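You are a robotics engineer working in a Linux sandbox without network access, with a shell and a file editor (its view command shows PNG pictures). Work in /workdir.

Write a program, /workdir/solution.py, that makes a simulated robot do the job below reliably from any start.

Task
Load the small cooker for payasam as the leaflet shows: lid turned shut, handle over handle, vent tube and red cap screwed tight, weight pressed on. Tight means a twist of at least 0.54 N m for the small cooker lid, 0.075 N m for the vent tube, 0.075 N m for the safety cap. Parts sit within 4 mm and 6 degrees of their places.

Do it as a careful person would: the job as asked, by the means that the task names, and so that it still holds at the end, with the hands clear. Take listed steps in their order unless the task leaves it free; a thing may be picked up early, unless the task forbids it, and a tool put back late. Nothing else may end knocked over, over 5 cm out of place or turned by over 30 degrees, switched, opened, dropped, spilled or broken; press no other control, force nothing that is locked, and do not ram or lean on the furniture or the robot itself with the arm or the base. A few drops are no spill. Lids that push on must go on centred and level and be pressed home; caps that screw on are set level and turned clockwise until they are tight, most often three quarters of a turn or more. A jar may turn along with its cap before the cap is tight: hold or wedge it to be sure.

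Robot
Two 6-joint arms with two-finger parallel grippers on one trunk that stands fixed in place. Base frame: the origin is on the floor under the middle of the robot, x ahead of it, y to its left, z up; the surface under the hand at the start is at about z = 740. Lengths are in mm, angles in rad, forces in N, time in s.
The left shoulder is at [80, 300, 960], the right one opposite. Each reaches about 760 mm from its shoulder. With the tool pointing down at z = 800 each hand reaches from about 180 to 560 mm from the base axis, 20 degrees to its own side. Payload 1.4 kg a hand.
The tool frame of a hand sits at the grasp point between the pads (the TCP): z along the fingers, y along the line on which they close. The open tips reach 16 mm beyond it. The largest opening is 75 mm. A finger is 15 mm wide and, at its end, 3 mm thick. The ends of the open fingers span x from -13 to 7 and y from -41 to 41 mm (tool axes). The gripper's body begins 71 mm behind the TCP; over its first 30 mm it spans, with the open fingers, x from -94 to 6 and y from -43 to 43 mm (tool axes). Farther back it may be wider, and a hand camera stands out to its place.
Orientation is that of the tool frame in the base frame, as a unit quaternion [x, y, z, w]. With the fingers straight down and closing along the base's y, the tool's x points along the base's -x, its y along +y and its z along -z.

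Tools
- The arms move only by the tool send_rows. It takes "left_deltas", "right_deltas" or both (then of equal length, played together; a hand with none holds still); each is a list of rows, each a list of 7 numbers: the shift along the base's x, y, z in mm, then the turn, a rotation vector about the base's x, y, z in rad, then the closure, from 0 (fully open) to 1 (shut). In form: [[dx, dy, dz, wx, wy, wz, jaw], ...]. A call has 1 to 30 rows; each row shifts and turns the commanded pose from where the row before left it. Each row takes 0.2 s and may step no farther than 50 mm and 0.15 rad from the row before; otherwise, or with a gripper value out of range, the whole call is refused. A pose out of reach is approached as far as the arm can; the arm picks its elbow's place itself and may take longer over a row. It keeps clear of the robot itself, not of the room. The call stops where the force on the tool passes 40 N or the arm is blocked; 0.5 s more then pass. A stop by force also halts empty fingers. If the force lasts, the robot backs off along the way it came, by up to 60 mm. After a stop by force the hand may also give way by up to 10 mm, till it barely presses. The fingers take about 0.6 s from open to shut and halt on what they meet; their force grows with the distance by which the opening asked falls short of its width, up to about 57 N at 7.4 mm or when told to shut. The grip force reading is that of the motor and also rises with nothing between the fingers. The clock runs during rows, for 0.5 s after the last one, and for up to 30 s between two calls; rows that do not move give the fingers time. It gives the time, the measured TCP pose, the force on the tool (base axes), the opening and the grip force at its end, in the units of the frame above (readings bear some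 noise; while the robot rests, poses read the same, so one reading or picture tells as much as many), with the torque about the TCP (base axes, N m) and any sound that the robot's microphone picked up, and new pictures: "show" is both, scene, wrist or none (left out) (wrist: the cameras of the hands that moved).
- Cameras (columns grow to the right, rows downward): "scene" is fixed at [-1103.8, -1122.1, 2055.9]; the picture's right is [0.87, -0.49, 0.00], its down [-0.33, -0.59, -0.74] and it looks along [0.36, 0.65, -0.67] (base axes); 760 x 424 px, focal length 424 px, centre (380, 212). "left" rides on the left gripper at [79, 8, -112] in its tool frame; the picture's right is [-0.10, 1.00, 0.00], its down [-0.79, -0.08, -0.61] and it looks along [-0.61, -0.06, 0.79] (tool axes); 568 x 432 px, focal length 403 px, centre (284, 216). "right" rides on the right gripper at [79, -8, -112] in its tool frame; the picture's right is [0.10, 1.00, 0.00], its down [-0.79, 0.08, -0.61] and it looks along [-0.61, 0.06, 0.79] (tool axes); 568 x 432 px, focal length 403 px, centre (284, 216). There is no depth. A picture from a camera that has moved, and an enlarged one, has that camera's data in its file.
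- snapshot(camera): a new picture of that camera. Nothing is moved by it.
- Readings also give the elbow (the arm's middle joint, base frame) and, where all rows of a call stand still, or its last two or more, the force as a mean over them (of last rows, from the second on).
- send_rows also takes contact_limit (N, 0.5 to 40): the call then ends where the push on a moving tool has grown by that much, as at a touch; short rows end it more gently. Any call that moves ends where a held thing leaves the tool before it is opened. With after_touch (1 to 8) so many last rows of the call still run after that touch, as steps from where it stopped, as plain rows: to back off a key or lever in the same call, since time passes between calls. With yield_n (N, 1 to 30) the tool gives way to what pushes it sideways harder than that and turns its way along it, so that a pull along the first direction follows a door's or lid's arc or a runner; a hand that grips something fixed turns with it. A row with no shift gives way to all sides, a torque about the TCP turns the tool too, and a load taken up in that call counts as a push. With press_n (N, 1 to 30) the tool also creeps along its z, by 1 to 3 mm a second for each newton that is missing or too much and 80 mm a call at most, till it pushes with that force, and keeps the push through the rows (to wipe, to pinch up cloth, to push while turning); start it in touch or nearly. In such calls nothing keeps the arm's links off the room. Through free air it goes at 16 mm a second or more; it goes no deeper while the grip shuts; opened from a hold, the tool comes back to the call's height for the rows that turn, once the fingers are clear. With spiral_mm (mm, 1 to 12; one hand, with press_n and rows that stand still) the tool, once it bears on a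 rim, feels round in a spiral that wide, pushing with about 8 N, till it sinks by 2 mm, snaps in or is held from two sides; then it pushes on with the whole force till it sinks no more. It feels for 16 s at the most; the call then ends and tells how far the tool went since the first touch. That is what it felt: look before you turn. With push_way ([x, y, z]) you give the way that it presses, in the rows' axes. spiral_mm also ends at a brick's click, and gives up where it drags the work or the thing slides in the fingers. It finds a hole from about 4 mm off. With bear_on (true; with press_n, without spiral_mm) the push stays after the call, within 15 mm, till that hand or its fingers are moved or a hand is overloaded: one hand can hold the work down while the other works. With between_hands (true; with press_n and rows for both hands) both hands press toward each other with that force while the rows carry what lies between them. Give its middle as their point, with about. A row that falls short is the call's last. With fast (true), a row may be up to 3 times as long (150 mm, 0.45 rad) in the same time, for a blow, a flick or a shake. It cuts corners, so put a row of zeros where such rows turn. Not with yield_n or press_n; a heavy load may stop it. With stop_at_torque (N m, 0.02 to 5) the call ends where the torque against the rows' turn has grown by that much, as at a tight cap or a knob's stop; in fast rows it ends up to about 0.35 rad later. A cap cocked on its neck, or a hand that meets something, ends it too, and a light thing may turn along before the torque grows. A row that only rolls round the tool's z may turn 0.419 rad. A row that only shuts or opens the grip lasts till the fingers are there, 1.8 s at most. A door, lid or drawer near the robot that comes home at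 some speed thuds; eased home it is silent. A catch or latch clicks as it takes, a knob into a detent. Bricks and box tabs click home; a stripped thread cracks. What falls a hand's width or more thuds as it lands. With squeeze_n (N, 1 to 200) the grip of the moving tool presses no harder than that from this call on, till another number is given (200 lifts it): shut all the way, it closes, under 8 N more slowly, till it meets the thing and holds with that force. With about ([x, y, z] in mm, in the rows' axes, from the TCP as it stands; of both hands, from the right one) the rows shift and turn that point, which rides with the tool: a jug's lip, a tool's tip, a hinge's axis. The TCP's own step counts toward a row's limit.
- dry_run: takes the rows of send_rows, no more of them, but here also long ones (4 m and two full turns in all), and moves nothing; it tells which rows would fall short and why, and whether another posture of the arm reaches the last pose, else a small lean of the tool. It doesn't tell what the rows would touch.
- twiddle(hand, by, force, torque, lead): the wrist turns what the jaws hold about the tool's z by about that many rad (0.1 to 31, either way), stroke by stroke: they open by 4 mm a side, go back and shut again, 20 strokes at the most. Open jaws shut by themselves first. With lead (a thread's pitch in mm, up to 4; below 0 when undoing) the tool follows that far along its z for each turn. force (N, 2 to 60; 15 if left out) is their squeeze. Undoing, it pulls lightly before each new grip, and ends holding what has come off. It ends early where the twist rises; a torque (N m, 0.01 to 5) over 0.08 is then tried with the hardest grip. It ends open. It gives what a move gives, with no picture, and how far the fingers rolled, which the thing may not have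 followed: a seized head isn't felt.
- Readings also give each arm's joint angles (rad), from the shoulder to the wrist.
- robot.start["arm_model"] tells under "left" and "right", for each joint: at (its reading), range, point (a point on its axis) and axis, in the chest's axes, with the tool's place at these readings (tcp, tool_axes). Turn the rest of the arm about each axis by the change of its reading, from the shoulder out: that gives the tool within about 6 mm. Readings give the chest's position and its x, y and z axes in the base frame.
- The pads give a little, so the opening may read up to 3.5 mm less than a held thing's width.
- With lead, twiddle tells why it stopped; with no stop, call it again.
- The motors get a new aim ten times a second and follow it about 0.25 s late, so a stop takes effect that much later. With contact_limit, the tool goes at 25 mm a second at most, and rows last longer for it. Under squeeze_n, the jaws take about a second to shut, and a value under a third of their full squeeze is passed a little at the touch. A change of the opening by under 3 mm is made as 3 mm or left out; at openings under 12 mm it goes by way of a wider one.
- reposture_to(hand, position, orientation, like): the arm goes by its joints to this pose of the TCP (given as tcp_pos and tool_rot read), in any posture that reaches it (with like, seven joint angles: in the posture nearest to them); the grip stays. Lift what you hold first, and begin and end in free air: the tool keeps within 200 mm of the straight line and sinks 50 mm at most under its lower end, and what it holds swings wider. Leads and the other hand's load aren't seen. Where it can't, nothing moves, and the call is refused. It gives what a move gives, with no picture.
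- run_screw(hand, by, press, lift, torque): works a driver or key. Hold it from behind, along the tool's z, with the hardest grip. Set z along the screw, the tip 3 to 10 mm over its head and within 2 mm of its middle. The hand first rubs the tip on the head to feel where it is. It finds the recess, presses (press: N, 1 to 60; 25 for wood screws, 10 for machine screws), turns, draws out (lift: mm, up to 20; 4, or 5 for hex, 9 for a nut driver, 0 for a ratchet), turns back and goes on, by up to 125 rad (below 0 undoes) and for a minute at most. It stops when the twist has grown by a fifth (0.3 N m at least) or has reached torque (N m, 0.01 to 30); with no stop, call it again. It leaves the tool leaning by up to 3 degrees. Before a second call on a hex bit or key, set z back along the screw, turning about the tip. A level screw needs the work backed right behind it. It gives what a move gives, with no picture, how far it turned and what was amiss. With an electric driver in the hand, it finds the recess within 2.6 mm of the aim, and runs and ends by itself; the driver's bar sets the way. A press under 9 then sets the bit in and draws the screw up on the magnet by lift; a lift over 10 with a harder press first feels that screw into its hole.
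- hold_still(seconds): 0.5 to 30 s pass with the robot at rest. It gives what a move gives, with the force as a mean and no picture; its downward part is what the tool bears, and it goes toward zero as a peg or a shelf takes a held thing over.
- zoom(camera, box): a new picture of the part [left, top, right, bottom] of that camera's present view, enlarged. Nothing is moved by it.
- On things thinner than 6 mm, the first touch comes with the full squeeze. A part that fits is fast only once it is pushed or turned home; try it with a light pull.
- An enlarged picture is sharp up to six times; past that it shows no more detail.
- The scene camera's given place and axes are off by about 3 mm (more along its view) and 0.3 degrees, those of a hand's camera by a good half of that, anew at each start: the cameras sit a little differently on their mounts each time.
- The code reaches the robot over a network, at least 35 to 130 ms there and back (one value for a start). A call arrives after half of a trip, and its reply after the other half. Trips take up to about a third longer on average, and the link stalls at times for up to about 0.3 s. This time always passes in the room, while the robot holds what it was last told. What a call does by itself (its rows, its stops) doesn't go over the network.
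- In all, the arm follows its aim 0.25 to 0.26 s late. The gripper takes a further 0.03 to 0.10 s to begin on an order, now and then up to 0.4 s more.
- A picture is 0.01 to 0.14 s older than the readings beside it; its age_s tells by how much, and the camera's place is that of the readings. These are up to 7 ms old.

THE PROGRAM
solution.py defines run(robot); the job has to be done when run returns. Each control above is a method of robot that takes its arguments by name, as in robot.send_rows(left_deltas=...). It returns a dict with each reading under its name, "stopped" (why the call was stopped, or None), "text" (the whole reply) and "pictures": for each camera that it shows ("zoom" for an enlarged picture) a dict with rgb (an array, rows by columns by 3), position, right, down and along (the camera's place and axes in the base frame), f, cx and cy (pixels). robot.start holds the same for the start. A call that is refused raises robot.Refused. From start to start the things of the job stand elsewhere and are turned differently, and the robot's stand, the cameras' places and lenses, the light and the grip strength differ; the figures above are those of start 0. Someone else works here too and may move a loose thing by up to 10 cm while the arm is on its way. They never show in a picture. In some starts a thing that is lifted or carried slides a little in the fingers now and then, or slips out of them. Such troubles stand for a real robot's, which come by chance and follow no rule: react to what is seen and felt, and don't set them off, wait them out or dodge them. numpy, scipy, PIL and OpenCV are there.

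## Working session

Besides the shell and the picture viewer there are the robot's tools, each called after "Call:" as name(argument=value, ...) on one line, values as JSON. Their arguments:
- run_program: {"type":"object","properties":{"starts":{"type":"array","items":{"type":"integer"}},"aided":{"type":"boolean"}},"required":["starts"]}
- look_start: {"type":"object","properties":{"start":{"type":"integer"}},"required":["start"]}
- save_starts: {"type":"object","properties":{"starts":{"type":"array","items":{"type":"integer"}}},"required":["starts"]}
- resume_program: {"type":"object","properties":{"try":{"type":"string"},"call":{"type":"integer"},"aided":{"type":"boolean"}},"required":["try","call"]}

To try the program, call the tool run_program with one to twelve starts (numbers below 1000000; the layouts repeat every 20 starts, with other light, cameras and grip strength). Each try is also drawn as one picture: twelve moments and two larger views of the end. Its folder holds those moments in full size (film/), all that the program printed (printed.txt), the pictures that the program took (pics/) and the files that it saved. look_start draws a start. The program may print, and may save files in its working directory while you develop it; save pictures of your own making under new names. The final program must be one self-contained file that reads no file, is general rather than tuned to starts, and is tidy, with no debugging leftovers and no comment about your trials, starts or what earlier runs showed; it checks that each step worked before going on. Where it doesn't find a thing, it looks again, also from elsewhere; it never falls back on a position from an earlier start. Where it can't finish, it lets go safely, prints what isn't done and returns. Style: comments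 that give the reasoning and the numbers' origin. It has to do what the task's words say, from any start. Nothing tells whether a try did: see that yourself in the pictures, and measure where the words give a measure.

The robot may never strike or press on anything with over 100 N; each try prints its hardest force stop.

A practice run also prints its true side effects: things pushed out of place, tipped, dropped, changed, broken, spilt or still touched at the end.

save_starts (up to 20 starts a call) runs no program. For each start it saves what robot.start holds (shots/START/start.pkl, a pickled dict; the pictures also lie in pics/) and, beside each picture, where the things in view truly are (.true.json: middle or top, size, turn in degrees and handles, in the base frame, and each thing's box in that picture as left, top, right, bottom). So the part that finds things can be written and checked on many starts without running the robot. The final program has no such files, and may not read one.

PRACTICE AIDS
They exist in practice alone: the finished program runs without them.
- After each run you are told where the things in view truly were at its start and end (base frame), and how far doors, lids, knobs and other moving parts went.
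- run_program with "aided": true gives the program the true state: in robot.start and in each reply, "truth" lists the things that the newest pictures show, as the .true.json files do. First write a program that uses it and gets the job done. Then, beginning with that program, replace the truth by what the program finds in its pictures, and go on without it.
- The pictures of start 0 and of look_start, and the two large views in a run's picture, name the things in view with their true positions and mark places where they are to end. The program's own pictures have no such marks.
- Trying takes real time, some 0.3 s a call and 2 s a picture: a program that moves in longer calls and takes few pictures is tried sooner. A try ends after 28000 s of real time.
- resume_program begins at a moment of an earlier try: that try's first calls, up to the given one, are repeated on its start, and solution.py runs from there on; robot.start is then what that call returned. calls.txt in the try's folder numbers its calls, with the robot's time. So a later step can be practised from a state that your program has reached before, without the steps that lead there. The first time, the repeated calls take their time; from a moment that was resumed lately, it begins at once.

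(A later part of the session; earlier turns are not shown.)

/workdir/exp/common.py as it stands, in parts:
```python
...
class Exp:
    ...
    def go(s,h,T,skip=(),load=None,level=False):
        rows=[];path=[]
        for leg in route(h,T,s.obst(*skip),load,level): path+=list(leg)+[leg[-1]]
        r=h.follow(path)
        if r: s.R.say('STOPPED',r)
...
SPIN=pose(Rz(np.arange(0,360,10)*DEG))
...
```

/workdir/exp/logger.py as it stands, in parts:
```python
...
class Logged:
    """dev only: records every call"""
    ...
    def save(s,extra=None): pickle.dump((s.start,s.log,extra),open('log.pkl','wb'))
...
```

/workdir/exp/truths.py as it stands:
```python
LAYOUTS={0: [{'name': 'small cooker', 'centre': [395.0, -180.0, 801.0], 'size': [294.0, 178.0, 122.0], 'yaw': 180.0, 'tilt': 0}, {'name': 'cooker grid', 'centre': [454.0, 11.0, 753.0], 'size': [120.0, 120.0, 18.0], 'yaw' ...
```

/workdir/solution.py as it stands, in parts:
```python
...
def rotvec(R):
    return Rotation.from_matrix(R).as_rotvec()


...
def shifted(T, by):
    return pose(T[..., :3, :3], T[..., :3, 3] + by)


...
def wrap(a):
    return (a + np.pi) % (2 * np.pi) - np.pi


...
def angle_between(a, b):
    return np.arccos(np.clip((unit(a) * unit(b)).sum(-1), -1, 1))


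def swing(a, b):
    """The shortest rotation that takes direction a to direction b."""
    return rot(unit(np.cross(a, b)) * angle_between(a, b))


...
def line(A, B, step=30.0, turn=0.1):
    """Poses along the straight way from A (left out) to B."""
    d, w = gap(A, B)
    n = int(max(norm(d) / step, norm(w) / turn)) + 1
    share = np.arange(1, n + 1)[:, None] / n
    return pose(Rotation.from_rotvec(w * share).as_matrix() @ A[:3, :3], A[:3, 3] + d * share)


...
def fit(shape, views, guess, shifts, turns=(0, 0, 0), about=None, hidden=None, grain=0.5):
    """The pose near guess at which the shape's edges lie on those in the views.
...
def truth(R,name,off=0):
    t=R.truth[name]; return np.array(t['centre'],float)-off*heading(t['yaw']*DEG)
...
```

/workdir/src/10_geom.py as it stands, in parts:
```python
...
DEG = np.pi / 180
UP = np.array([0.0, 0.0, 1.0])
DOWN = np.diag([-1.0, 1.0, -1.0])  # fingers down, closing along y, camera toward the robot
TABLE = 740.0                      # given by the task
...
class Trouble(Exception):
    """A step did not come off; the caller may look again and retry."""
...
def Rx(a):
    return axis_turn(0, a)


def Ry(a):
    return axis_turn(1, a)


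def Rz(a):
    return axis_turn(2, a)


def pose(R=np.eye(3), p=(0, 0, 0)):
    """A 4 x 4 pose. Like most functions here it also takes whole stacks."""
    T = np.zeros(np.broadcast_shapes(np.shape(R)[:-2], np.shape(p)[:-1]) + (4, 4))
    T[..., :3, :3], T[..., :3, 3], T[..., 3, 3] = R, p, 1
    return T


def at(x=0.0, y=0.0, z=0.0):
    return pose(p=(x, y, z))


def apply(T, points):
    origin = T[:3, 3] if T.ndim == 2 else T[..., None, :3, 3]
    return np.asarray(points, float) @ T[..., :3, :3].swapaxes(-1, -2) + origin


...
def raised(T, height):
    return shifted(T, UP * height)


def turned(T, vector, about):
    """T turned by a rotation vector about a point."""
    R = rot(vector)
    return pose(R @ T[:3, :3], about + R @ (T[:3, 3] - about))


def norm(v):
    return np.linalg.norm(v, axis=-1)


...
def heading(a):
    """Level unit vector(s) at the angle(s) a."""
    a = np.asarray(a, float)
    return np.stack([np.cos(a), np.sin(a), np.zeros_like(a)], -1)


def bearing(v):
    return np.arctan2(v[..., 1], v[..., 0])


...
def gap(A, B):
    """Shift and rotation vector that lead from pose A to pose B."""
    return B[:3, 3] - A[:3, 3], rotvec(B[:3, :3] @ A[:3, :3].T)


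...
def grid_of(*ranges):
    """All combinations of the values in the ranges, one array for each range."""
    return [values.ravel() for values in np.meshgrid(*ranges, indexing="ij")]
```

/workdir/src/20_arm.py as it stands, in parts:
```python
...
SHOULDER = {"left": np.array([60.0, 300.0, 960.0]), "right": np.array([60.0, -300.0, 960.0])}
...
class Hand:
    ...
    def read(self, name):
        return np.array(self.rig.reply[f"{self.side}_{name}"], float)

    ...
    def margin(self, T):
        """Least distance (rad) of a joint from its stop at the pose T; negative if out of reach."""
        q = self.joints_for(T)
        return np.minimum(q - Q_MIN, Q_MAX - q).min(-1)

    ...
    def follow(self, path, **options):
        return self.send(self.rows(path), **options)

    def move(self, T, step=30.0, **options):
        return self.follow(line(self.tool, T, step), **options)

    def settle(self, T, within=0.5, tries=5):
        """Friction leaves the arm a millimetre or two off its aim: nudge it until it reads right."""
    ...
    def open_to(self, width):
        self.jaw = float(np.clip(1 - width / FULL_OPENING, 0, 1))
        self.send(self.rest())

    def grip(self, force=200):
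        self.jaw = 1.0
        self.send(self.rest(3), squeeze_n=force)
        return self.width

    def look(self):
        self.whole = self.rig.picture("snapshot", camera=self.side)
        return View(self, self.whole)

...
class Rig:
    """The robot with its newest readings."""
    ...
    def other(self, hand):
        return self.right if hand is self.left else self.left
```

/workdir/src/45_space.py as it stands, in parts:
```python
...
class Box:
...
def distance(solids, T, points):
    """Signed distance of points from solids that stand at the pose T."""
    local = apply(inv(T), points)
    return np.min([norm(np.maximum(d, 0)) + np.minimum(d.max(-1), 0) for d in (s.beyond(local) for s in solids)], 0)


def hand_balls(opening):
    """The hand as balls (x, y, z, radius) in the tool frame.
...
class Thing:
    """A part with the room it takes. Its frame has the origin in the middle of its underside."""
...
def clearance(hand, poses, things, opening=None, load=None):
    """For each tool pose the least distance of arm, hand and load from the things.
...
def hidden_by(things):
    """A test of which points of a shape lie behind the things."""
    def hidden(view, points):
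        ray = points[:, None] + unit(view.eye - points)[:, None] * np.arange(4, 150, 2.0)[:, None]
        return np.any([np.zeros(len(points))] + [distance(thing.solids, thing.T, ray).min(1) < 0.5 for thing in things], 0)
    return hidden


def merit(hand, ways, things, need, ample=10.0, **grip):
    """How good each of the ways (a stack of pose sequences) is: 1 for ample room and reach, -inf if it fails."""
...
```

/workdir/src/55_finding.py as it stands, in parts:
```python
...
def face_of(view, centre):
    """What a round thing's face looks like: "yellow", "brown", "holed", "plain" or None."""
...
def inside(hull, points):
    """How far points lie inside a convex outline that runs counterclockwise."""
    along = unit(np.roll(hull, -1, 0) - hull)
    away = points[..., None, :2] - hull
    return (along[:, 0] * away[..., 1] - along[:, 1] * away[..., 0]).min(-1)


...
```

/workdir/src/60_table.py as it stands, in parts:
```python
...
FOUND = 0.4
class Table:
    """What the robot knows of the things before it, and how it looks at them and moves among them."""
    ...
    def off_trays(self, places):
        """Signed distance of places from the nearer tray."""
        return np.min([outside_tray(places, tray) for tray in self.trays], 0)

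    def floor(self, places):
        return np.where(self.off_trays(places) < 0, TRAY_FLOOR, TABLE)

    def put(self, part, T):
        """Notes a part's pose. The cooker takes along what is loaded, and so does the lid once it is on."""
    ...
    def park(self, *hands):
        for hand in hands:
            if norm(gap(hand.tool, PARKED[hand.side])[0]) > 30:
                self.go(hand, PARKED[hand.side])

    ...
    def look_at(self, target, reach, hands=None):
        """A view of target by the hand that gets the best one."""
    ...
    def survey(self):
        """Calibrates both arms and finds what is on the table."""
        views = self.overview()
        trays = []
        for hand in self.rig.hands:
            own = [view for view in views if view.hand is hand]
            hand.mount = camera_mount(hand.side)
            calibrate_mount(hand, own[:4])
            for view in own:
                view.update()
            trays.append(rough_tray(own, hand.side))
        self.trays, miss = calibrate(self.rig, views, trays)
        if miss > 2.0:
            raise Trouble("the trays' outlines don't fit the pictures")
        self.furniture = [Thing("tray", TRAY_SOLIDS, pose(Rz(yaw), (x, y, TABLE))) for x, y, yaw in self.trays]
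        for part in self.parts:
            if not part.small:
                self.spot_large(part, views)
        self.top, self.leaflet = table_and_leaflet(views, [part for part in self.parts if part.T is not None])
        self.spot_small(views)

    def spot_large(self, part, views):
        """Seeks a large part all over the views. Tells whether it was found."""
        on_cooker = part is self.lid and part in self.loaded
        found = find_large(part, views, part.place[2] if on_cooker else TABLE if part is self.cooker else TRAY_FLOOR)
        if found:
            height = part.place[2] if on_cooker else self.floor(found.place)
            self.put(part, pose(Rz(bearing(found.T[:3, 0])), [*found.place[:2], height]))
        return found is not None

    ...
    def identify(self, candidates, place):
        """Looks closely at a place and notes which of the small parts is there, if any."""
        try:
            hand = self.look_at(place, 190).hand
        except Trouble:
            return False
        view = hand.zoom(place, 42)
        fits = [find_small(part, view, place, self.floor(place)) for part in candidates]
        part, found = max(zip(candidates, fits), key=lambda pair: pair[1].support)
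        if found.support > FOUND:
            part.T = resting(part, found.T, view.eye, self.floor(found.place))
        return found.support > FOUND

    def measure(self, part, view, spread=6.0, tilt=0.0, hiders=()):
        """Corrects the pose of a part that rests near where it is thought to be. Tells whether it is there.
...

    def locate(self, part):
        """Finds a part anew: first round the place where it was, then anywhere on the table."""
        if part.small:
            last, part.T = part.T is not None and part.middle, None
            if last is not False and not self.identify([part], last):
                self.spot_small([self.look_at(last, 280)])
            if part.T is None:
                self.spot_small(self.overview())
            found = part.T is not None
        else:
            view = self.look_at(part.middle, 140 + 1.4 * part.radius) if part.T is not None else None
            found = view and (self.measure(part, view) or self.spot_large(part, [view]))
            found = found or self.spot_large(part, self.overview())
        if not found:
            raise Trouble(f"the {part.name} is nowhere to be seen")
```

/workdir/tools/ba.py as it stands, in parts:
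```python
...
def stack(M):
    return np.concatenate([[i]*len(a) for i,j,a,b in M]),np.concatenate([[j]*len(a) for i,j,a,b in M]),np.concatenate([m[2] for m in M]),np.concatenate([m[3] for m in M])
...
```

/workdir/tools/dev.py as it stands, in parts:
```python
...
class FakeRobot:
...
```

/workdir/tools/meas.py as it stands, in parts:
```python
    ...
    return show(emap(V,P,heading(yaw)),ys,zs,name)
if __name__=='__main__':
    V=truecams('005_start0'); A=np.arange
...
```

```bash
cd /workdir && cat > src/70_handling.py <<'EOF'


# ---------------------------------------------------------------- grasps

HOVER = 45.0       # from this far above a grasp the camera sees the part and the fingers touch nothing
FINGERTIP = 16.4
EMPTY = 0.7        # empty fingers shut to 0.0; the thinnest wall reads 1.5


class Grasp:
    """A way to hold a part: the tool's pose G in the part's frame, and the width that the fingers close on.

    The hand may come askew by a turn about the place it grips; closing, it brings the part round.
    """

    def __init__(self, G, width, spare=21.0, squeeze=200, cost=0.0, skew=(0, 0, 0)):
        self.G, self.width, self.opening, self.squeeze, self.cost = G, width, width + spare, squeeze, cost
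        self.approach = turned(G, skew, apply(G, UP * 12))


def tilted(tilt, point, beyond):
    """The tool, tilted about its closing axis (degrees), with its fingertips that far beyond a point."""
    return pose(Ry(-tilt * DEG) @ DOWN, point) @ at(0.5, 0, beyond - FINGERTIP)


def pinches(radius, top, depth, width, tilts, leans=(0,), **options):
    """Grasps on a round wall from either side, with the fingers' lowest corner depth below its top."""
    grasps = []
    for tilt, lean, side in zip(*grid_of(tilts, leans, (1, -1))):
        R = Ry(-tilt * DEG) @ DOWN
        finger = hand_balls(width)[:, :3] @ R.T
        x, _, z = finger[finger[:, 2].argmin()]
        grasps.append(Grasp(pose(R, (3 - x, side * radius, top - depth - z)), width, cost=(tilt + 3 * lean) / 200,
                            skew=(side * lean * DEG, 0, 0), **options))
    return grasps


def handle_grasps(places, height):
    """Grasps across a handle. Those with the camera facing the pot come first."""
    return [Grasp(pose(Rz(turn), (x, 0, height)) @ tilted(tilt, (0, 0, 0), 5.5), 30.0, cost=abs(tilt) / 100 + 0.2 * (turn == 0))
            for x, turn, tilt in zip(*grid_of(places, (0, np.pi), (-30, -15, 0, 10, 20, 30, 42)))]


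def top_grasps(part, tips, tilts):
    """Grasps on a small part from above, with the fingertips that high over its underside."""
    return [Grasp(tilted(tilt, (0, 0, tips + 6), 6 - 0.05 * tilt), 2 * part.radius, 16, 20, tilt / 60) for tilt in tilts]


def side_grasps(part, height):
    """Grasps on a lying small part: across it at a height along its axis, or on its two ends."""
    grasps = []
    for beyond, skew in zip(*grid_of((7.4, 4.0), (0, 15, -15, 28, -28))):
        options = dict(spare=14 + 0.5 * abs(skew), squeeze=25, cost=abs(skew) / 40 + 0.15 * (beyond < 7))
        grasps += [Grasp(tilted(angle * side, (0, 0, height), beyond), 2 * part.radius, skew=(skew * DEG, 0, 0), **options)
                   for angle, side in zip(*grid_of(np.arange(45, 136, 7.5), (1, -1)))]
        for side in (1, -1):
            G = pose(Rx(side * np.pi / 2), UP * part.height / 2) @ tilted(0, (0, 0, 0), beyond)
            grasps.append(Grasp(G, part.height, skew=(0, skew * DEG, 0), **options))
    return grasps


class Plan:
    """Which hand takes a part with which grasp, and the tool's poses at the pick and at the place."""

    def __init__(self, part, hand, grasp, pick, place, good):
        self.part, self.hand, self.grasp, self.pick, self.place, self.good = part, hand, grasp, pick, place, good


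def best_descent(hand, poses, rise, things, opening, need=0.5, ample=8.0, costs=0.0):
    """The best of the tool poses to come straight down to from rise above, and how good it is."""
    good = np.full(len(poses), -np.inf)
    sensible = (poses[:, 2, 2] < -0.6) & (np.abs(poses[:, 2, 1]) < 0.45)
    if sensible.any():
        ways = np.stack([raised(poses[sensible], height) for height in np.linspace(0, rise, 2 + int(rise / 60))], 1)
        good[sensible] = merit(hand, ways, things, need, ample, opening=opening)
    good = good - costs
    return poses[good.argmax()], good.max()


def lower(hand, goal, limit=5.0, step=3.0):
    """Moves to goal unless something is in the way, and gives how far short it ends.

    The joints' friction can pass for a touch, so only a second stop at the same place counts.
    """
    before = np.inf
    for _ in range(8):
        stopped = hand.move(goal, step, contact_limit=limit)
        short = norm(gap(hand.tool, goal)[0])
        if not stopped or before - short < 1.0:
            break
        before = short
    return short


# ---------------------------------------------------------------- picking and placing

class Handler:
    """Takes parts up and sets them down."""

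    def __init__(self, table):
        self.table, self.rig = table, table.rig
        self.held = None       # the plan whose part is in the hand
        self.failed = []       # tool poses at which a grasp has failed

    def plan(self, part, grasps, targets, rise=HOVER, need=0.5, hands=None):
        """The best plan to take a part to one of its target poses, or None.

        targets(hand, grasp) gives a stack of poses for the part and their costs.
        """
        things, picks, best = self.table.things(part), [], None
        for hand in hands or self.rig.hands:
            for grasp in grasps:
                poses = part.T @ (at()[None] if part.handled else SPIN) @ grasp.approach
                costs = grasp.cost + sum(0.5 * (np.abs((poses - T)[:, :3] * [20, 20, 20, 1]).max((1, 2)) < 8) for T in self.failed)
                if part.small:  # the fingers have to close level with the table
                    costs = costs + 4 * np.abs(poses[:, 2, 1])
                picks.append((*best_descent(hand, poses, HOVER, things, grasp.opening, min(need, 0.5), 4 if part.small else 8, costs), hand, grasp))
        for pick, good, hand, grasp in sorted(picks, key=lambda option: -option[1]):
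            if good == -np.inf or (best and good + 2 <= best.good):
                break
            poses, costs = targets(hand, grasp)
            place, also = best_descent(hand, poses @ grasp.G, rise, things, grasp.width + 8, need, need + 10, costs)
            if good + 2 * also > (best.good if best else -np.inf):
                best = Plan(part, hand, grasp, pick, place, good + 2 * also)
        return best

    def reach_for(self, plan):
        """Goes to the grasp, taking a last look on the way, and closes the fingers on the part."""
        hand, part, grasp = plan.hand, plan.part, plan.grasp
        self.table.park(self.rig.other(hand))
        hand.open_to(grasp.opening)
        self.table.go(hand, raised(plan.pick, HOVER))
        relative = inv(part.T) @ plan.pick
        if not self.table.recheck(part, hand.look()):
            raise Trouble(f"the {part.name} is not where it was")
        plan.pick = part.T @ relative
        hand.move(raised(plan.pick, 18), 10)
        hand.settle(raised(plan.pick, 18), 0.7, 3)
        self.failed.append(plan.pick)
        if lower(hand, plan.pick) > 4:
            raise Trouble(f"the fingers met something beside the {part.name}")
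        if not max(EMPTY, grasp.width - 5) < hand.grip(grasp.squeeze) < grasp.width + 4:
            raise Trouble(f"the fingers did not close on the {part.name} as they should")
        self.failed.pop()

    def fetch(self, plan):
        self.reach_for(plan)
        self.held = plan
        plan.hand.move(raised(plan.pick, HOVER), 8)
        self.check_grip()

    def check_grip(self):
        if self.held.hand.width < max(EMPTY, self.held.grasp.width - 6):
            raise Trouble(f"the {self.held.part.name} slipped out of the fingers")

    def carry(self, goal):
        """Takes the held part to a tool pose. A pan has to stay level on the way."""
        hand, part, G = self.held.hand, self.held.part, self.held.grasp.G
        self.table.go(hand, goal, [part], apply(inv(G), part.corners), None if part.small else G[2, :3])
        hand.settle(goal, 1.0, 2)
        self.check_grip()

    def set_down(self, goal, slack=7.0):
        """Lowers the held part to a tool pose, lets go and lifts the hand off it."""
        hand, part, grasp = self.held.hand, self.held.part, self.held.grasp
        lower(hand, raised(goal, 12), 10, 8)
        hand.settle(raised(goal, 12), 0.6, 4)
        self.check_grip()
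        lower(hand, raised(goal, -2), 3, 2)
        if norm(gap(hand.tool, goal)[0]) > slack:
            raise Trouble(f"the {part.name} met something on its way down")
        hand.open_to(hand.width + (14 if part.small or part.handled else 7))
        part.T, self.held = goal @ inv(grasp.G), None

    def rise(self, hand, height=HOVER):
        hand.move(raised(hand.tool, 15), 4)
        hand.move(raised(hand.tool, height - 15), 12)

    def free_spot(self, hand, part):
        """A level place with room round it, at the distance from the shoulder where the hand is most agile."""
        places = MAP[::5, ::5].reshape(-1, 3)
        places = places[(np.abs(self.table.off_trays(places)) > part.radius + 20) & (inside(self.table.top, places) > part.radius + 30)]
        places = places + UP * self.table.floor(places)[:, None]
        others = [thing for thing in self.table.things(part, *self.table.furniture)]
        room = np.min([distance(thing.solids, thing.T, places + UP * z) for thing in others for z in (10, 95)], 0) - part.radius
        away = places - SHOULDER[hand.side]
        good = np.minimum(room, 110) - 1000 * (room < 15) - 0.5 * np.abs(norm(away[:, :2]) - 370) - 0.1 * np.abs(away[:, 1])
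        return places[good.argmax()]

    def shift(self, plan):
        """Carries out a plan that ends on the table."""
        if plan is None:
            raise Trouble("no hand can take the part where it lies")
        part = plan.part
        self.fetch(plan)
        self.carry(raised(plan.place, HOVER))
        self.set_down(plan.place)
        if part.small and part.T[2, 2] > 0.9:
            part.T = pose(p=[*part.place[:2], self.table.floor(part.place)])
        self.rise(plan.hand)

    def bring_closer(self, part, grasps):
        """Sets a part that lies awkwardly down again at a better place."""
        spots = {hand: self.free_spot(hand, part) for hand in self.rig.hands}
        self.shift(self.plan(part, grasps, lambda hand, grasp: (pose(p=spots[hand]) @ SPIN, 0.0)))

    def stand_up(self, part, height):
        """Turns a lying part upright, or failing that lays it down so that it can be stood up next.

        The hand can tilt by some 45 degrees, once at the pick and once at the place. The part may be
        let go leaning by up to 20 degrees: it would topple only beyond 40.
        """
        spots = {hand: self.free_spot(hand, part) for hand in self.rig.hands}
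        leans = np.array([0, 7, 14, 20])

        def upright(hand, grasp):
            side = np.sign(grasp.G[0, 2])
            leaning = [turned(at(), [0, side * lean * DEG, 0], np.array([side * part.radius, 0, 0])) for lean in leans]
            return np.concatenate([pose(p=spots[hand]) @ SPIN @ T for T in leaning]), np.repeat(leans / 60, len(SPIN))

        def top_toward_robot(hand, grasp):
            ways = bearing(spots[hand] - SHOULDER[hand.side]) + np.array([100, -100, 140, -140, 180]) * DEG
            poses = pose(Rz(ways) @ Ry(np.pi / 2), spots[hand] + UP * part.radius)[:, None] @ at(z=-part.height / 2) @ SPIN
            poses = poses.reshape(-1, 4, 4)
            return poses, 4 * np.abs((poses @ grasp.G)[:, 2, 1])

        grasps = side_grasps(part, height)
        square = [grasp for grasp in grasps if grasp.width < part.height and grasp.cost < 0.6 and grasp.G[2, 2] < -0.3]
        self.shift(self.plan(part, square, upright, 30) or self.plan(part, grasps, top_toward_robot, 30))

    def let_go(self):
        """After trouble: puts back what is still held, and takes the hands up and away."""
        plan = self.held
        if plan and plan.hand.width > EMPTY:
            self.clear_off(plan.hand)
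            self.carry(raised(plan.pick, HOVER))
            self.set_down(plan.pick, slack=HOVER)
        self.held = None
        for hand in self.rig.hands:
            hand.open_to(hand.width + 8 * (hand.jaw == 1))
            self.clear_off(hand)

    def clear_off(self, hand):
        """Lifts a hand straight up until it is free of everything."""
        held = self.held.part if self.held else None
        load = apply(inv(self.held.grasp.G), held.corners) if held else None
        way = raised(hand.tool, np.arange(0, 160, 8.0)[:, None])
        way = way[np.cumprod(hand.margin(way) > 0) > 0]
        free = clearance(hand, way, self.table.things(held), load=load) > 20 if len(way) else [True]
        hand.follow(way[1:np.argmax(free) + 1 if np.any(free) else None])
EOF
cat > src/80_steps.py <<'EOF'


# ---------------------------------------------------------------- the job

class Layer:
    """How a round part goes into or onto the cooker.

    seat is the height of its underside there, over the cooker's. The gripper's body fits into the pot
    only if the hand leans inward, and with it the part, by lean degrees about its far foot.
    """

    def __init__(self, seat, lean, within, grasps):
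        self.seat, self.lean, self.within, self.grasps = seat, lean, within, grasps


def knob_grasps(tilts, leans=(0,), **options):
    return [Grasp(tilted(tilt, (0, 0, 20), 7), 19.0, cost=tilt / 200, **options) for tilt in tilts]


LAYERS = {"grid": Layer(4, 13, 1.8, lambda *ways, **options: pinches(58.5, 18, 5, 3, *ways, **options)),
          "dal pan": Layer(16, 7, 1.8, lambda *ways, **options: pinches(53.3, 36, 10.5, 3, *ways, **options)),
          "jaggery pan": Layer(47.5, 3, 2.5, lambda *ways, **options: pinches(53.3, 36, 10.5, 3, *ways, **options)),
          "pan cover": Layer(77, 0, 2.5, knob_grasps),
          "gasket": Layer(116, 0, 2.5, lambda *ways, **options: pinches(77.5, 10.5, 4, 13, *ways, **options))}
LID_SEAT = 112.0


class Job:
    def __init__(self, robot):
        self.rig = Rig(robot)
        self.table = Table(self.rig)
        self.handler = Handler(self.table)
        self.cooker, *self.layers, self.lid, self.vent, self.cap, self.weight = self.table.parts

    # ------------------------------------------------------------ the cooker's place

    def station(self):
        """The best place for the cooker that it can slide to, with its handle toward the left hand."""
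        table, cooker = self.table, self.cooker
        places = cooker.place + np.stack(grid_of(np.arange(-250, 101, 5.0), np.arange(-150, 151, 5.0), 0), 1)
        way = cooker.place + (places - cooker.place) * np.linspace(0.2, 1, 5)[:, None, None]
        room = np.min([table.off_trays(way)] + [distance(thing.solids, thing.T, way + UP * 10) - 12
                                                for thing in table.things(cooker, *table.loaded, *table.furniture)], 0)
        places = places[(room.min(0) > np.minimum(86, table.off_trays(cooker.place))) & (inside(table.top, places) > 80) & (places[:, 0] > 325)]
        places = np.vstack([places, cooker.place])
        return places[(strain(places) + 0.15 * norm(places - cooker.place)).argmin()]
EOF
cat > tools/offl.py <<'EOF'
import sys; sys.path.insert(0,'/workdir/tools')
from dev import *
exec(open('/workdir/exp/truths.py').read(),globals())
TN={'cooker':'small cooker','grid':'cooker grid','dal pan':'dal pan','jaggery pan':'jaggery pan','pan cover':'pan cover','gasket':'rubber gasket','lid':'small cooker lid','vent tube':'vent tube','red cap':'safety cap','weight':'whistle weight'}
def tpose(t):
    c=np.array(t['centre'],float); y=t['yaw']*DEG
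    if t['tilt']>45: return pose(Rz(y)@Ry(np.pi/2),c)@at(0,0,-t['size'][2]/2)
    return pose(Rz(y),c-{'small cooker':42,'small cooker lid':48}.get(t['name'],0)*heading(y)-UP*t['size'][2]/2)
def offjob(n):
    st=pickle.load(open(f'/workdir/shots/{n}/start.pkl','rb')); J=Job(FakeRobot(st)); t=J.table
    d={x['name']:x for x in LAYOUTS[n]}
    for p in t.parts:
        if TN[p.name] in d: p.T=tpose(d[TN[p.name]])
    tr=sorted([x for x in LAYOUTS[n] if x['name']=='green tray'],key=lambda x:-x['centre'][1])
    t.trays=np.array([[*x['centre'][:2],x['yaw']*DEG+np.pi/2] for x in tr])
    t.furniture=[Thing("tray", TRAY_SOLIDS, pose(Rz(yaw), (x, y, TABLE))) for x, y, yaw in t.trays]
    x0=t.trays[1][0]-185; t.top=np.array([[x0,-900],[x0+700,-900],[x0+700,650],[x0,650.]])
    if 'cooker leaflet' in d:
        l=d['cooker leaflet']; t.leaflet=Thing('leaflet',[Box((0,60),(-210,210),(0,328))],pose(Rz(l['yaw']*DEG+np.pi/2),[*l['centre'][:2],740])@at(-96)@pose(Ry(36*DEG)))
    return J
EOF
cat > /tmp/st.py <<'EOF'
import sys; sys.path.insert(0,'/workdir/tools')
from offl import *
import dev
def strain(p): return np.maximum(norm((p-SHOULDER['left'])[...,:2])-100,norm((p-SHOULDER['right'])[...,:2]))
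dev.strain=strain
def ring_targets(J,layer):
    def targets(hand,grasp):
        side=np.sign(grasp.G[1,3])
        return pose(p=J.cooker.place+UP*layer.seat)@SPIN@turned(at(),[side*layer.lean*DEG,0,0],np.array([0,-side*50,0])),0.
    return targets
for n in range(20):
  for yaw in map(float,sys.argv[1:]):
    J=offjob(n); H=J.handler; t0=time.time()
    c=J.station(); T=pose(Rz(yaw*DEG),c); s=f"{n} ({c[0]:.0f},{c[1]:.0f}) L{norm((c-SHOULDER['left'])[:2]):.0f} R{norm((c-SHOULDER['right'])[:2]):.0f} y{yaw:.0f}"
    f=lambda p:f' {p.hand.side[0]}{p.good:.1f}' if p else ' ----'
    s+=' drag'+f(H.plan(J.cooker,handle_grasps((115,140,165),92),lambda h,g:(T[None],0.)))
    J.cooker.T=T
    for p in J.layers:
        L=LAYERS[p.name]; pl=H.plan(p,L.grasps((0,10,15,20,25,30)),ring_targets(J,L),max(30,134-L.seat),-1); s+=' '+p.name[:3]+f(pl); p.T=None
    s+=' lid'+f(H.plan(J.lid,handle_grasps((112,130),8),lambda h,g:((J.cooker.T@pose(Rz(ARROW),(0,0,112)))[None],0.),30))
    print(s,f'{time.time()-t0:.0f}s',flush=True)
EOF
python3 /tmp/st.py 140
```

```text
0 (327,-135) L510 R314 y140 drag r3.0 gri l2.1 dal r2.0 jag r2.2 pan r3.0 gas r1.8 lid l2.4 3s
1 (412,-150) L571 R383 y140 drag r3.0 gri r2.0 dal r2.0 jag r2.2 pan r3.0 gas r1.8 lid l2.2 2s
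2 (332,-105) L488 R335 y140 drag r3.0 gri l2.1 dal r2.0 jag r2.2 pan r3.0 gas r1.8 lid l2.6 2s
3 (332,-70) L459 R356 y140 drag r3.0 gri l2.1 dal r2.0 jag r2.2 pan l3.0 gas r1.8 lid l2.6 2s
4 (385,-132) L541 R366 y140 drag r3.0 gri r2.1 dal r2.0 jag r2.2 pan r3.0 gas r1.8 lid l2.2 2s
5 (328,-90) L473 R340 y140 drag r2.6 gri r2.1 dal r2.0 jag r2.2 pan r3.0 gas r1.8 lid l2.6 3s
6 (332,-154) L530 R308 y140 drag r3.0 gri r2.1 dal r2.0 jag r2.2 pan r3.0 gas r1.8 lid l2.1 3s
7 (384,-75) L495 R394 y140 drag r3.0 gri l2.1 dal r2.0 jag r2.2 pan r3.0 gas r1.8 lid l2.6 2s
8 (382,-97) L511 R381 y140 drag r3.0 gri l2.1 dal r2.0 jag r2.2 pan r3.0 gas r1.8 lid l2.6 2s
9 (331,-131) L509 R320 y140 drag r3.0 gri r2.1 dal r2.0 jag r2.2 pan r3.0 gas r1.8 lid l2.5 3s
10 (331,-139) L516 R315 y140 drag r3.0 gri r2.1 dal r2.0 jag r2.2 pan r3.0 gas r1.8 lid l2.3 3s
11 (378,-103) L513 R374 y140 drag r3.0 gri l2.1 dal r2.0 jag r2.2 pan r3.0 gas r1.8 lid l2.5 2s
12 (329,-9) L410 R396 y140 drag l3.0 gri l2.1 dal l2.0 jag r2.2 pan l3.0 gas r1.8 lid l2.6 3s
13 (328,-68) L455 R354 y140 drag r3.0 gri l2.1 dal r2.0 jag r2.2 pan l3.0 gas r1.8 lid l2.6 3s
14 (431,-8) L482 R472 y140 drag l2.9 gri l2.1 dal r2.0 jag r2.2 pan l3.0 gas r1.8 lid l2.6 2s
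15 (338,-66) L460 R363 y140 drag r3.0 gri l2.1 dal r2.0 jag r2.2 pan l3.0 gas r1.8 lid l2.6 3s
16 (327,-106) L486 R330 y140 drag r3.0 gri r2.1 dal r2.0 jag r2.2 pan r3.0 gas r1.8 lid ---- 3s
17 (327,-74) L459 R350 y140 drag r3.0 gri r2.1 dal r2.0 jag r2.2 pan l3.0 gas r1.8 lid l2.4 3s
18 (332,-131) L509 R320 y140 drag r3.0 gri r2.1 dal r2.0 jag r2.2 pan r3.0 gas r1.8 lid l2.5 3s
19 (330,-52) L444 R367 y140 drag l3.0 gri l2.1 dal r2.0 jag r2.2 pan l3.0 gas r1.8 lid l2.6 3s
```

```bash
cd /workdir && python3 - <<'EOF'
p='src/60_table.py'; s=open(p).read()
s=s.replace('''    def locate(self, part):''','''    def recheck(self, part, view, **options):
        """Like measure, for a part that may be partly hidden by the cooker or lie askew."""
        if part is self.cooker and self.lid in self.loaded:
            part = self.lid
        hiders = [thing for thing in (self.cooker, *self.loaded[4:]) if thing is not part and part is not self.lid]
        return self.measure(part, view, hiders=hiders, **options) or (
            part is not self.cooker and self.measure(part, view, 8.0, 6.0, hiders))

    def locate(self, part):''')
s=s.replace('''            found = view and (self.measure(part, view) or self.spot_large(part, [view]))''','''            found = view and (self.recheck(part, view) or self.spot_large(part, [view]))''')
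open(p,'w').write(s)
EOF
cat > src/80_steps.py <<'EOF'


# ---------------------------------------------------------------- the job

class Layer:
    """How a round part goes into or onto the cooker.

    seat is the height of its underside there, over the cooker's, and within how far off its axis it may
    be left. The gripper's body fits into the pot only if the hand leans inward, and the part with it,
    by lean degrees. wall is where it is pinched: radius, top, depth and thickness.
    """

    def __init__(self, seat, within, lean=0, wall=None):
        self.seat, self.within, self.lean, self.wall = seat, within, lean, wall

    def grasps(self, tilts, leans=(0,), **options):
        if self.wall:
            return pinches(*self.wall, tilts, leans, **options)
        return [Grasp(tilted(tilt, (0, 0, 20), 7), 19.0, cost=tilt / 200, **options) for tilt in tilts]  # by the knob


PAN_WALL = (53.3, 36, 10.5, 3)
LAYERS = {"grid": Layer(4, 1.8, 13, (58.5, 18, 5, 3)), "dal pan": Layer(16, 1.8, 7, PAN_WALL),
          "jaggery pan": Layer(47.5, 2.5, 3, PAN_WALL), "pan cover": Layer(77, 2.5), "gasket": Layer(116, 2.5, 0, (77.5, 10.5, 4, 13))}
LID_SEAT = 112.0
HANDLE_WAY = 140 * DEG  # the cooker's handle points between the arms, where the left one can bring the lid
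THREAD_PITCH = 1.25


def strain(places):
    """How far the arms have to stretch to a cooker at the places. The right one needs more in hand, for the screws."""
    return np.maximum(norm((places - SHOULDER["left"])[..., :2]) - 100, norm((places - SHOULDER["right"])[..., :2]))


class Job:
    """The steps of the job. Each can be begun again after trouble, and returns only when it sees its work done."""

    def __init__(self, robot):
        self.rig = Rig(robot)
        self.table = Table(self.rig)
        self.handler = Handler(self.table)
        self.cooker, *self.layers, self.lid, self.vent, self.cap, self.weight = self.table.parts

    # ------------------------------------------------------------ the cooker's place

    def station(self):
        """The best place that the cooker can slide to between the trays."""
        table, cooker = self.table, self.cooker
        places = cooker.place + np.stack(grid_of(np.arange(-250, 101, 5.0), np.arange(-150, 151, 5.0), 0), 1)
        way = cooker.place + (places - cooker.place) * np.linspace(0.2, 1, 5)[:, None, None]
        others = table.things(cooker, *table.loaded, *table.furniture)
        room = np.min([table.off_trays(way)] + [distance(thing.solids, thing.T, way + UP * 10) - 10 for thing in others], (0, 1))
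        # The pot's radius is 78 mm. It stays wholly on the table, its handle clear of the robot.
        free = (room > min(88, table.off_trays(cooker.place))) & (inside(table.top, places) > 80) & (places[:, 0] > 335)
        places = np.vstack([places[free], cooker.place])
        return places[(strain(places) + 0.15 * norm(places - cooker.place)).argmin()]

    def draw_near(self):
        """Slides the cooker by its handle to where both arms can work on it, unless it stands well enough."""
        table, handler, cooker = self.table, self.handler, self.cooker
        for _ in range(4):
            table.locate(cooker)
            goal = pose(Rz(HANDLE_WAY), self.station())
            turned_well = self.lid in table.loaded or abs(wrap(cooker.yaw - HANDLE_WAY)) < 15 * DEG
            if turned_well and strain(cooker.place) < max(400, strain(goal[:3, 3]) + 20) and cooker.place[0] > 310:
                return
            way = line(pose(Rz(cooker.yaw), cooker.place), goal, 8.0, 0.04)
            others = table.things(cooker, *table.loaded)

            def ends(hand, grasp):
                """As far along the way as this hand and grasp get."""
                count = int(np.cumprod(merit(hand, (way @ grasp.G)[:, None], others, 5, opening=grasp.opening) > -np.inf).sum())
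                return way[max(count, 1) - 1][None], 3 * (1 - count / len(way)) if count else np.inf

            plan = handler.plan(cooker, handle_grasps((115, 140, 165), 102 if self.lid in table.loaded else 92), ends, riders=table.loaded)
            if plan is None:
                raise Trouble("no hand can take the cooker's handle")
            end = plan.place @ inv(plan.grasp.G)
            handler.reach_for(plan)
            start = pose(Rz(cooker.yaw), cooker.place)
            stopped = plan.hand.follow(line(start, end, 8.0, 0.04) @ inv(start) @ plan.hand.tool)
            table.put(cooker, plan.hand.tool @ inv(plan.pick) @ start)
            table.put(cooker, pose(Rz(cooker.yaw), [*cooker.place[:2], TABLE]))
            plan.hand.open_to(plan.grasp.opening)
            handler.rise(plan.hand)
            if stopped:
                raise Trouble("the cooker would not slide")
        raise Trouble("the cooker does not come to a good place")

    # ------------------------------------------------------------ grid, pans, cover and gasket

    def aim(self, part):
        """Where a layer's underside belongs. It nests in the layer below, so it goes halfway to that one's axis."""
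        aim = self.cooker.place + UP * LAYERS[part.name].seat
        index = self.layers.index(part)
        return aim + (0.5 * (self.layers[index - 1].place - aim) * [1, 1, 0] if 0 < index < 4 else 0)

    def put_in(self, part):
        """Takes a layer from the table to its seat."""
        table, handler, layer = self.table, self.handler, LAYERS[part.name]
        rise = max(30, COOKER_RIM + 15 - layer.seat)

        def seats(hand, grasp):
            side = np.sign(grasp.G[1, 3])
            return pose(p=self.aim(part)) @ SPIN @ turned(at(), [side * layer.lean * DEG, 0, 0], np.array([0, -side * 50.0, 0])), 0.0

        plan = handler.plan(part, layer.grasps((0, 10, 15, 20, 25, 30)), seats, rise, need=-1)
        if plan is None:
            return handler.bring_closer(part, layer.grasps((0, 15, 30, 38, 45)))
        hand, relative = plan.hand, plan.place[:3, 3] - self.cooker.place
        handler.fetch(plan)
        handler.carry(raised(plan.place, rise))
        view = hand.look()
        # One picture shows part and pot, so the arm's errors drop out. The part may hang down from
        # the pinch, but comes level again as its far side lands.
        meant, pinch = hand.tool @ inv(plan.grasp.G), apply(hand.tool, UP * 12)
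        found = fit(part.shape, [view], meant, (4, 4, 2), (6, 6, 0), pinch)
        part.T = found.T
        seen = found.support > FOUND and table.measure(self.cooker, view, 6.0, hiders=[part])
        part.T = plan.pick @ inv(plan.grasp.G)
        if not seen:
            raise Trouble(f"the {part.name} or the cooker is not where it should be")
        landed = turned(found.T, rotvec(swing(found.T[:3, 2], meant[:3, 2])), pinch)
        goal = pose(plan.place[:3, :3], self.cooker.place + relative - (landed - meant)[:3, 3] * [1, 1, 0])
        hand.settle(raised(goal, rise), 1.0, 3)
        handler.set_down(goal)
        part.T = pose(p=self.aim(part))
        handler.rise(hand, rise + 15)

    def inspect(self, part):
        """Looks into the cooker. Notes the layer's pose there, and tells whether it is there at all."""
        table, cooker = self.table, self.cooker
        view = table.look_at(cooker.place + UP * 100, 260)
        if not table.measure(cooker, view, hiders=self.layers[4:] if part is self.layers[4] else []):
            table.locate(cooker)
            return self.inspect(part)
        guess = pose(p=cooker.place + UP * LAYERS[part.name].seat)
        found = fit(part.shape, [view], guess, (4, 4, 1.5), (2, 2, 0), apply(guess, UP * part.circles[0][1]), hidden_by([cooker]))
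        there = found.support > FOUND and (not part.face or face_of(view, apply(found.T, UP * (part.circles[0][1] - 6))) == part.face)
        if there:
            part.T = found.T
        return there

    def nudge(self, part):
        """Takes a layer that sits off its place lightly by the wall and slides it there."""
        handler, layer = self.handler, LAYERS[part.name]
        way = (self.aim(part) - part.place) * [1, 1, 0]
        grasps = layer.grasps((0, 15, 25), (0, 6, 12, 18), spare=9, squeeze=10)
        plan = handler.plan(part, grasps, None, max(30, COOKER_RIM + 15 - layer.seat), need=-1)
        if plan is None:
            raise Trouble(f"the {part.name} sits off its place and no hand can get at it")
        hand = plan.hand
        handler.reach_for(plan, max(30, COOKER_RIM + 15 - layer.seat))
        hand.settle(shifted(hand.tool, way), 0.5, 4)
        hand.open_to(hand.width + 7)
        handler.rise(hand, max(30, COOKER_RIM + 30 - layer.seat))

    def load(self, part):
        table, layer = self.table, LAYERS[part.name]
        self.draw_near()
        nudges = 0
        for _ in range(8):
            if not self.inspect(part):
                table.locate(part)
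                self.put_in(part)
                continue
            off = norm((part.place - self.aim(part))[:2])
            level = angle_between(part.T[:3, 2], UP) < 2.5 * DEG
            if (level and off < layer.within + 0.4 * nudges) or (nudges >= 3 and off < 3.5):
                table.loaded.append(part)
                return
            self.nudge(part)
            nudges += 1
        raise Trouble(f"the {part.name} does not come to sit right")
EOF
python3 - <<'EOF'
p='/workdir/src/70_handling.py'; s=open(p).read()
s=s.replace('''    def plan(self, part, grasps, targets, rise=HOVER, need=0.5, hands=None):
        """The best plan to take a part to one of its target poses, or None.

        targets(hand, grasp) gives a stack of poses for the part and their costs.
        """
        things, picks, best = self.table.things(part), [], None
        for hand in hands or self.rig.hands:''','''    def plan(self, part, grasps, targets, rise=HOVER, need=0.5, riders=()):
        """The best plan to take a part to one of its target poses, or None.

        targets(hand, grasp) gives a stack of poses for the part and their costs; without it the part
        stays where it is. The hand comes down from rise above and keeps need mm off all other things.
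        """
        things, picks, best = self.table.things(part, *riders), [], None
        for hand in self.rig.hands:''')
s=s.replace('''                picks.append((*best_descent(hand, poses, HOVER, things, grasp.opening, min(need, 0.5), 4 if part.small else 8, costs), hand, grasp))''','''                descent = (HOVER, things, grasp.opening, 0.5) if targets else (rise, things, grasp.opening, need)
                picks.append((*best_descent(hand, poses, *descent, 4 if part.small else 8, costs), hand, grasp))''')
s=s.replace('''                break
            poses, costs = targets(hand, grasp)''','''                break
            if not targets:
                return Plan(part, hand, grasp, pick, pick, good)
            poses, costs = targets(hand, grasp)''')
s=s.replace('''    def reach_for(self, plan):''','''    def reach_for(self, plan, rise=HOVER):''')
s=s.replace('''        self.table.go(hand, raised(plan.pick, HOVER))
        relative''','''        self.table.go(hand, raised(plan.pick, rise))
        relative''')
open(p,'w').write(s)
EOF
cat > exp/trace.py <<'EOF'


import traceback, inspect as _inspect
TN={'cooker':'small cooker','grid':'cooker grid','dal pan':'dal pan','jaggery pan':'jaggery pan','pan cover':'pan cover','gasket':'rubber gasket','lid':'small cooker lid','vent tube':'vent tube','red cap':'safety cap','weight':'whistle weight'}
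DEV={}
def tplace(name):
    t=DEV['R'].truth.get(TN[name])
    if t is None: return None
    c=np.array(t['centre'],float)
    return c-{'cooker':42,'lid':48}.get(name,0)*heading(t['yaw']*DEG)-UP*(t['size'][2]/2 if name not in('vent tube','red cap','weight') else 0)
def say(*a): DEV['R'].say(len(DEV['R'].log),*a)
def tell(name,rel=True):
    p=tplace(name)
    if p is None: return ''
    t=DEV['R'].truth[TN[name]]; c=tplace('cooker')
    return f"TRUE{p-(c if rel and name!='cooker' else 0)} y{t['yaw']:.0f} t{t['tilt']}"
def wrapf(owner,name,after):
    f=owner[name] if isinstance(owner,dict) else getattr(owner,name)
    def g(*a,**k):
        r=f(*a,**k); after(r,*a,**k); return r
    if isinstance(owner,dict): owner[name]=g
    else: setattr(owner,name,g)
def who(shape):
    return next((p.name for p in DEV['J'].table.parts if p.shape is shape),getattr(shape,'__name__','?'))
def after_fit(r,shape,views,guess,*a,**k):
    caller=_inspect.stack()[2].function
    if caller in('<genexpr>','find_large','calibrate_mount'): return
    n=who(shape); e=''
    if n in TN and tplace(n) is not None:
        p=next(p for p in DEV['J'].table.parts if p.name==n); e=f"err{(apply(r.T,UP*p.height/2) if p.small else r.place)-tplace(n)}"
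    say(' fit',caller,n,views[0].hand.side[0],f's{r.support:.2f} n{r.count} d{r.place-guess[:3,3]} tilt{angle_between(r.T[:3,2],UP)/DEG:.1f}',e)
    DEV['fits'].append((len(DEV['R'].log),n,r.T,guess,views[0].camera,r.support))
wrapf(globals(),'fit',after_fit)
wrapf(globals(),'find_small',lambda r,part,*a:say(' small',part.name,f's{r.support:.2f} n{r.count} tilt{angle_between(r.T[:3,2],UP)/DEG:.0f}','err',None if tplace(part.name) is None else apply(r.T,UP*part.height/2)-tplace(part.name)))
wrapf(globals(),'find_large',lambda r,part,*a:say(' large',part.name,r and f's{r.support:.2f} err{None if tplace(part.name) is None else r.place-tplace(part.name)}'))
wrapf(globals(),'calibrate',lambda r,*a:say('calib',round(r[1],2)))
wrapf(globals(),'lower',lambda r,h,*a:say(' lower',round(r,1),h.force))
wrapf(Hand,'grip',lambda r,h,*a:say(' grip',r,h.force))
wrapf(Handler,'plan',lambda r,s,part,*a,**k:say('plan',part.name,r and f'{r.hand.side} {r.good:.2f} pick{r.pick[:3,3].round()} z{r.pick[:3,2]} place{r.place[:3,3].round()} z{r.place[:3,2]} w{r.grasp.width}'))
wrapf(Job,'inspect',lambda r,s,part:say('inspect',part.name,r,*((part.place-s.cooker.place,tell(part.name)) if r else ())))
_Tinit=Trouble.__init__
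def _ti(s,*a): _Tinit(s,*a); say('TROUBLE',*a)
Trouble.__init__=_ti
_Jinit=Job.__init__
def _ji(s,robot): _Jinit(s,robot); DEV['J']=s
Job.__init__=_ji
def traced(main):
    def run(robot):
        R=DEV['R']=Logged(robot); DEV['fits']=[]
        try: main(R)
        except Exception as e:
            R.say('CRASH',traceback.format_exc().replace('\n','\n# ')); print('CRASH',repr(e)[:150])
        J=DEV['J']; R.save(dict(fits=DEV['fits'],cal=[[h.offsets,h.shift,h.mount] for h in J.rig.hands]))
    return run
EOF
cat > mk.sh <<'EOF'
#!/bin/bash
cd /workdir; cat src/*.py exp/logger.py exp/trace.py "$@" > solution.py; python3 -m py_compile solution.py
EOF
cat > exp/m1.py <<'EOF'
@traced
def run(R):
    J=Job(R); J.table.survey()
    for p in J.layers:
        for k in range(3):
            try: J.load(p); break
            except Trouble: J.handler.let_go()
    J.table.park(*J.rig.hands)
EOF
./mk.sh exp/m1.py
```

```text
(no output)
```

Call:
run_program(starts=[0,1], aided=true)

```text
start 0: the program ran to its end; ended at 538 s after 280 calls; force stops 0; side effects: none; picture: runs/027_start0/film.png
truly, at the start (base frame, mm): small cooker middle [395.0, -180.0, 801.0], turned 180.0 degrees; cooker grid middle [454.0, 11.0, 753.0], turned 84.0 degrees; dal pan middle [310.0, -365.0, 762.0], turned 90.0 degrees; jaggery pan middle [460.0, -365.0, 762.0], turned 90.0 degrees; pan cover middle [295.0, 29.0, 757.0], turned 84.0 degrees; rubber gasket middle [439.0, -609.0, 749.0], turned -110.0 degrees; small cooker lid middle [397.0, 215.0, 769.0], turned -96.0 degrees; vent tube middle [561.0, -339.0, 750.0], turned 65.0 degrees; safety cap middle [418.0, -455.0, 751.0], turned -110.0 degrees; whistle weight middle [222.0, -461.0, 752.0], turned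 89.0 degrees; green tray middle [390.0, 159.0, 746.0], turned -96.0 degrees; green tray middle [385.0, -505.0, 746.0], turned -90.0 degrees; cooker leaflet middle [702.0, -187.0, 873.0], turned -93.0 degrees
truly, at the end (base frame, mm): small cooker middle [251.0, -132.0, 801.0], turned 125.0 degrees; cooker grid middle [467.0, -123.0, 749.0], turned 5.0 degrees; dal pan middle [310.0, -365.0, 762.0], turned 90.0 degrees; jaggery pan middle [460.0, -365.0, 762.0], turned 90.0 degrees; pan cover middle [295.0, 29.0, 757.0], turned 84.0 degrees; rubber gasket middle [439.0, -609.0, 749.0], turned -110.0 degrees; small cooker lid middle [397.0, 215.0, 769.0], turned -96.0 degrees; vent tube middle [561.0, -339.0, 750.0], turned 65.0 degrees; safety cap middle [418.0, -455.0, 751.0], turned -110.0 degrees; whistle weight middle [222.0, -461.0, 752.0], turned 89.0 degrees; green tray middle [385.0, -505.0, 746.0], turned -90.0 degrees; green tray middle [390.0, 159.0, 746.0], turned -96.0 degrees

start 1: the program ran to its end; ended at 4217 s after 1960 calls; force stops 0; side effects: none; picture: runs/027_start1/film.png
truly, at the start (base frame, mm): small cooker middle [495.0, -180.0, 801.0], turned -180.0 degrees; cooker grid middle [583.0, 10.0, 753.0], turned 86.0 degrees; dal pan middle [434.0, -368.0, 762.0], turned 92.0 degrees; jaggery pan middle [583.0, -362.0, 762.0], turned 92.0 degrees; pan cover middle [441.0, 6.0, 758.0], turned -5.0 degrees; rubber gasket middle [517.0, -605.0, 749.0], turned 92.0 degrees; small cooker lid middle [518.0, 212.0, 769.0], turned -94.0 degrees; vent tube middle [639.0, -457.0, 754.0], turned -116.0 degrees; safety cap middle [424.0, -448.0, 751.0], turned -3.0 degrees; whistle weight middle [402.0, -534.0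, 756.0], turned 28.0 degrees; green tray middle [513.0, 156.0, 746.0], turned -94.0 degrees; green tray middle [513.0, -505.0, 746.0], turned -88.0 degrees
truly, at the end (base frame, mm): small cooker middle [428.0, -131.0, 801.0], turned 35.0 degrees; cooker grid middle [584.0, 1.0, 753.0], turned 87.0 degrees; dal pan middle [441.0, -300.0, 770.0], turned 122.0 degrees; jaggery pan middle [576.0, -378.0, 762.0], turned 72.0 degrees; pan cover middle [441.0, 6.0, 758.0], turned -5.0 degrees; rubber gasket middle [372.0, -132.0, 867.0], turned 132.0 degrees; small cooker lid middle [518.0, 212.0, 769.0], turned -94.0 degrees; vent tube middle [637.0, -456.0, 754.0], turned 155.0 degrees; safety cap middle [496.0, -472.0, 751.0], turned 6.0 degrees; whistle weight middle [401.0, -531.0, 757.0], turned 118.0 degrees; green tray middle [513.0, -505.0, 746.0], turned -88.0 degrees; green tray middle [513.0, 156.0, 746.0], turned -94.0 degrees
```

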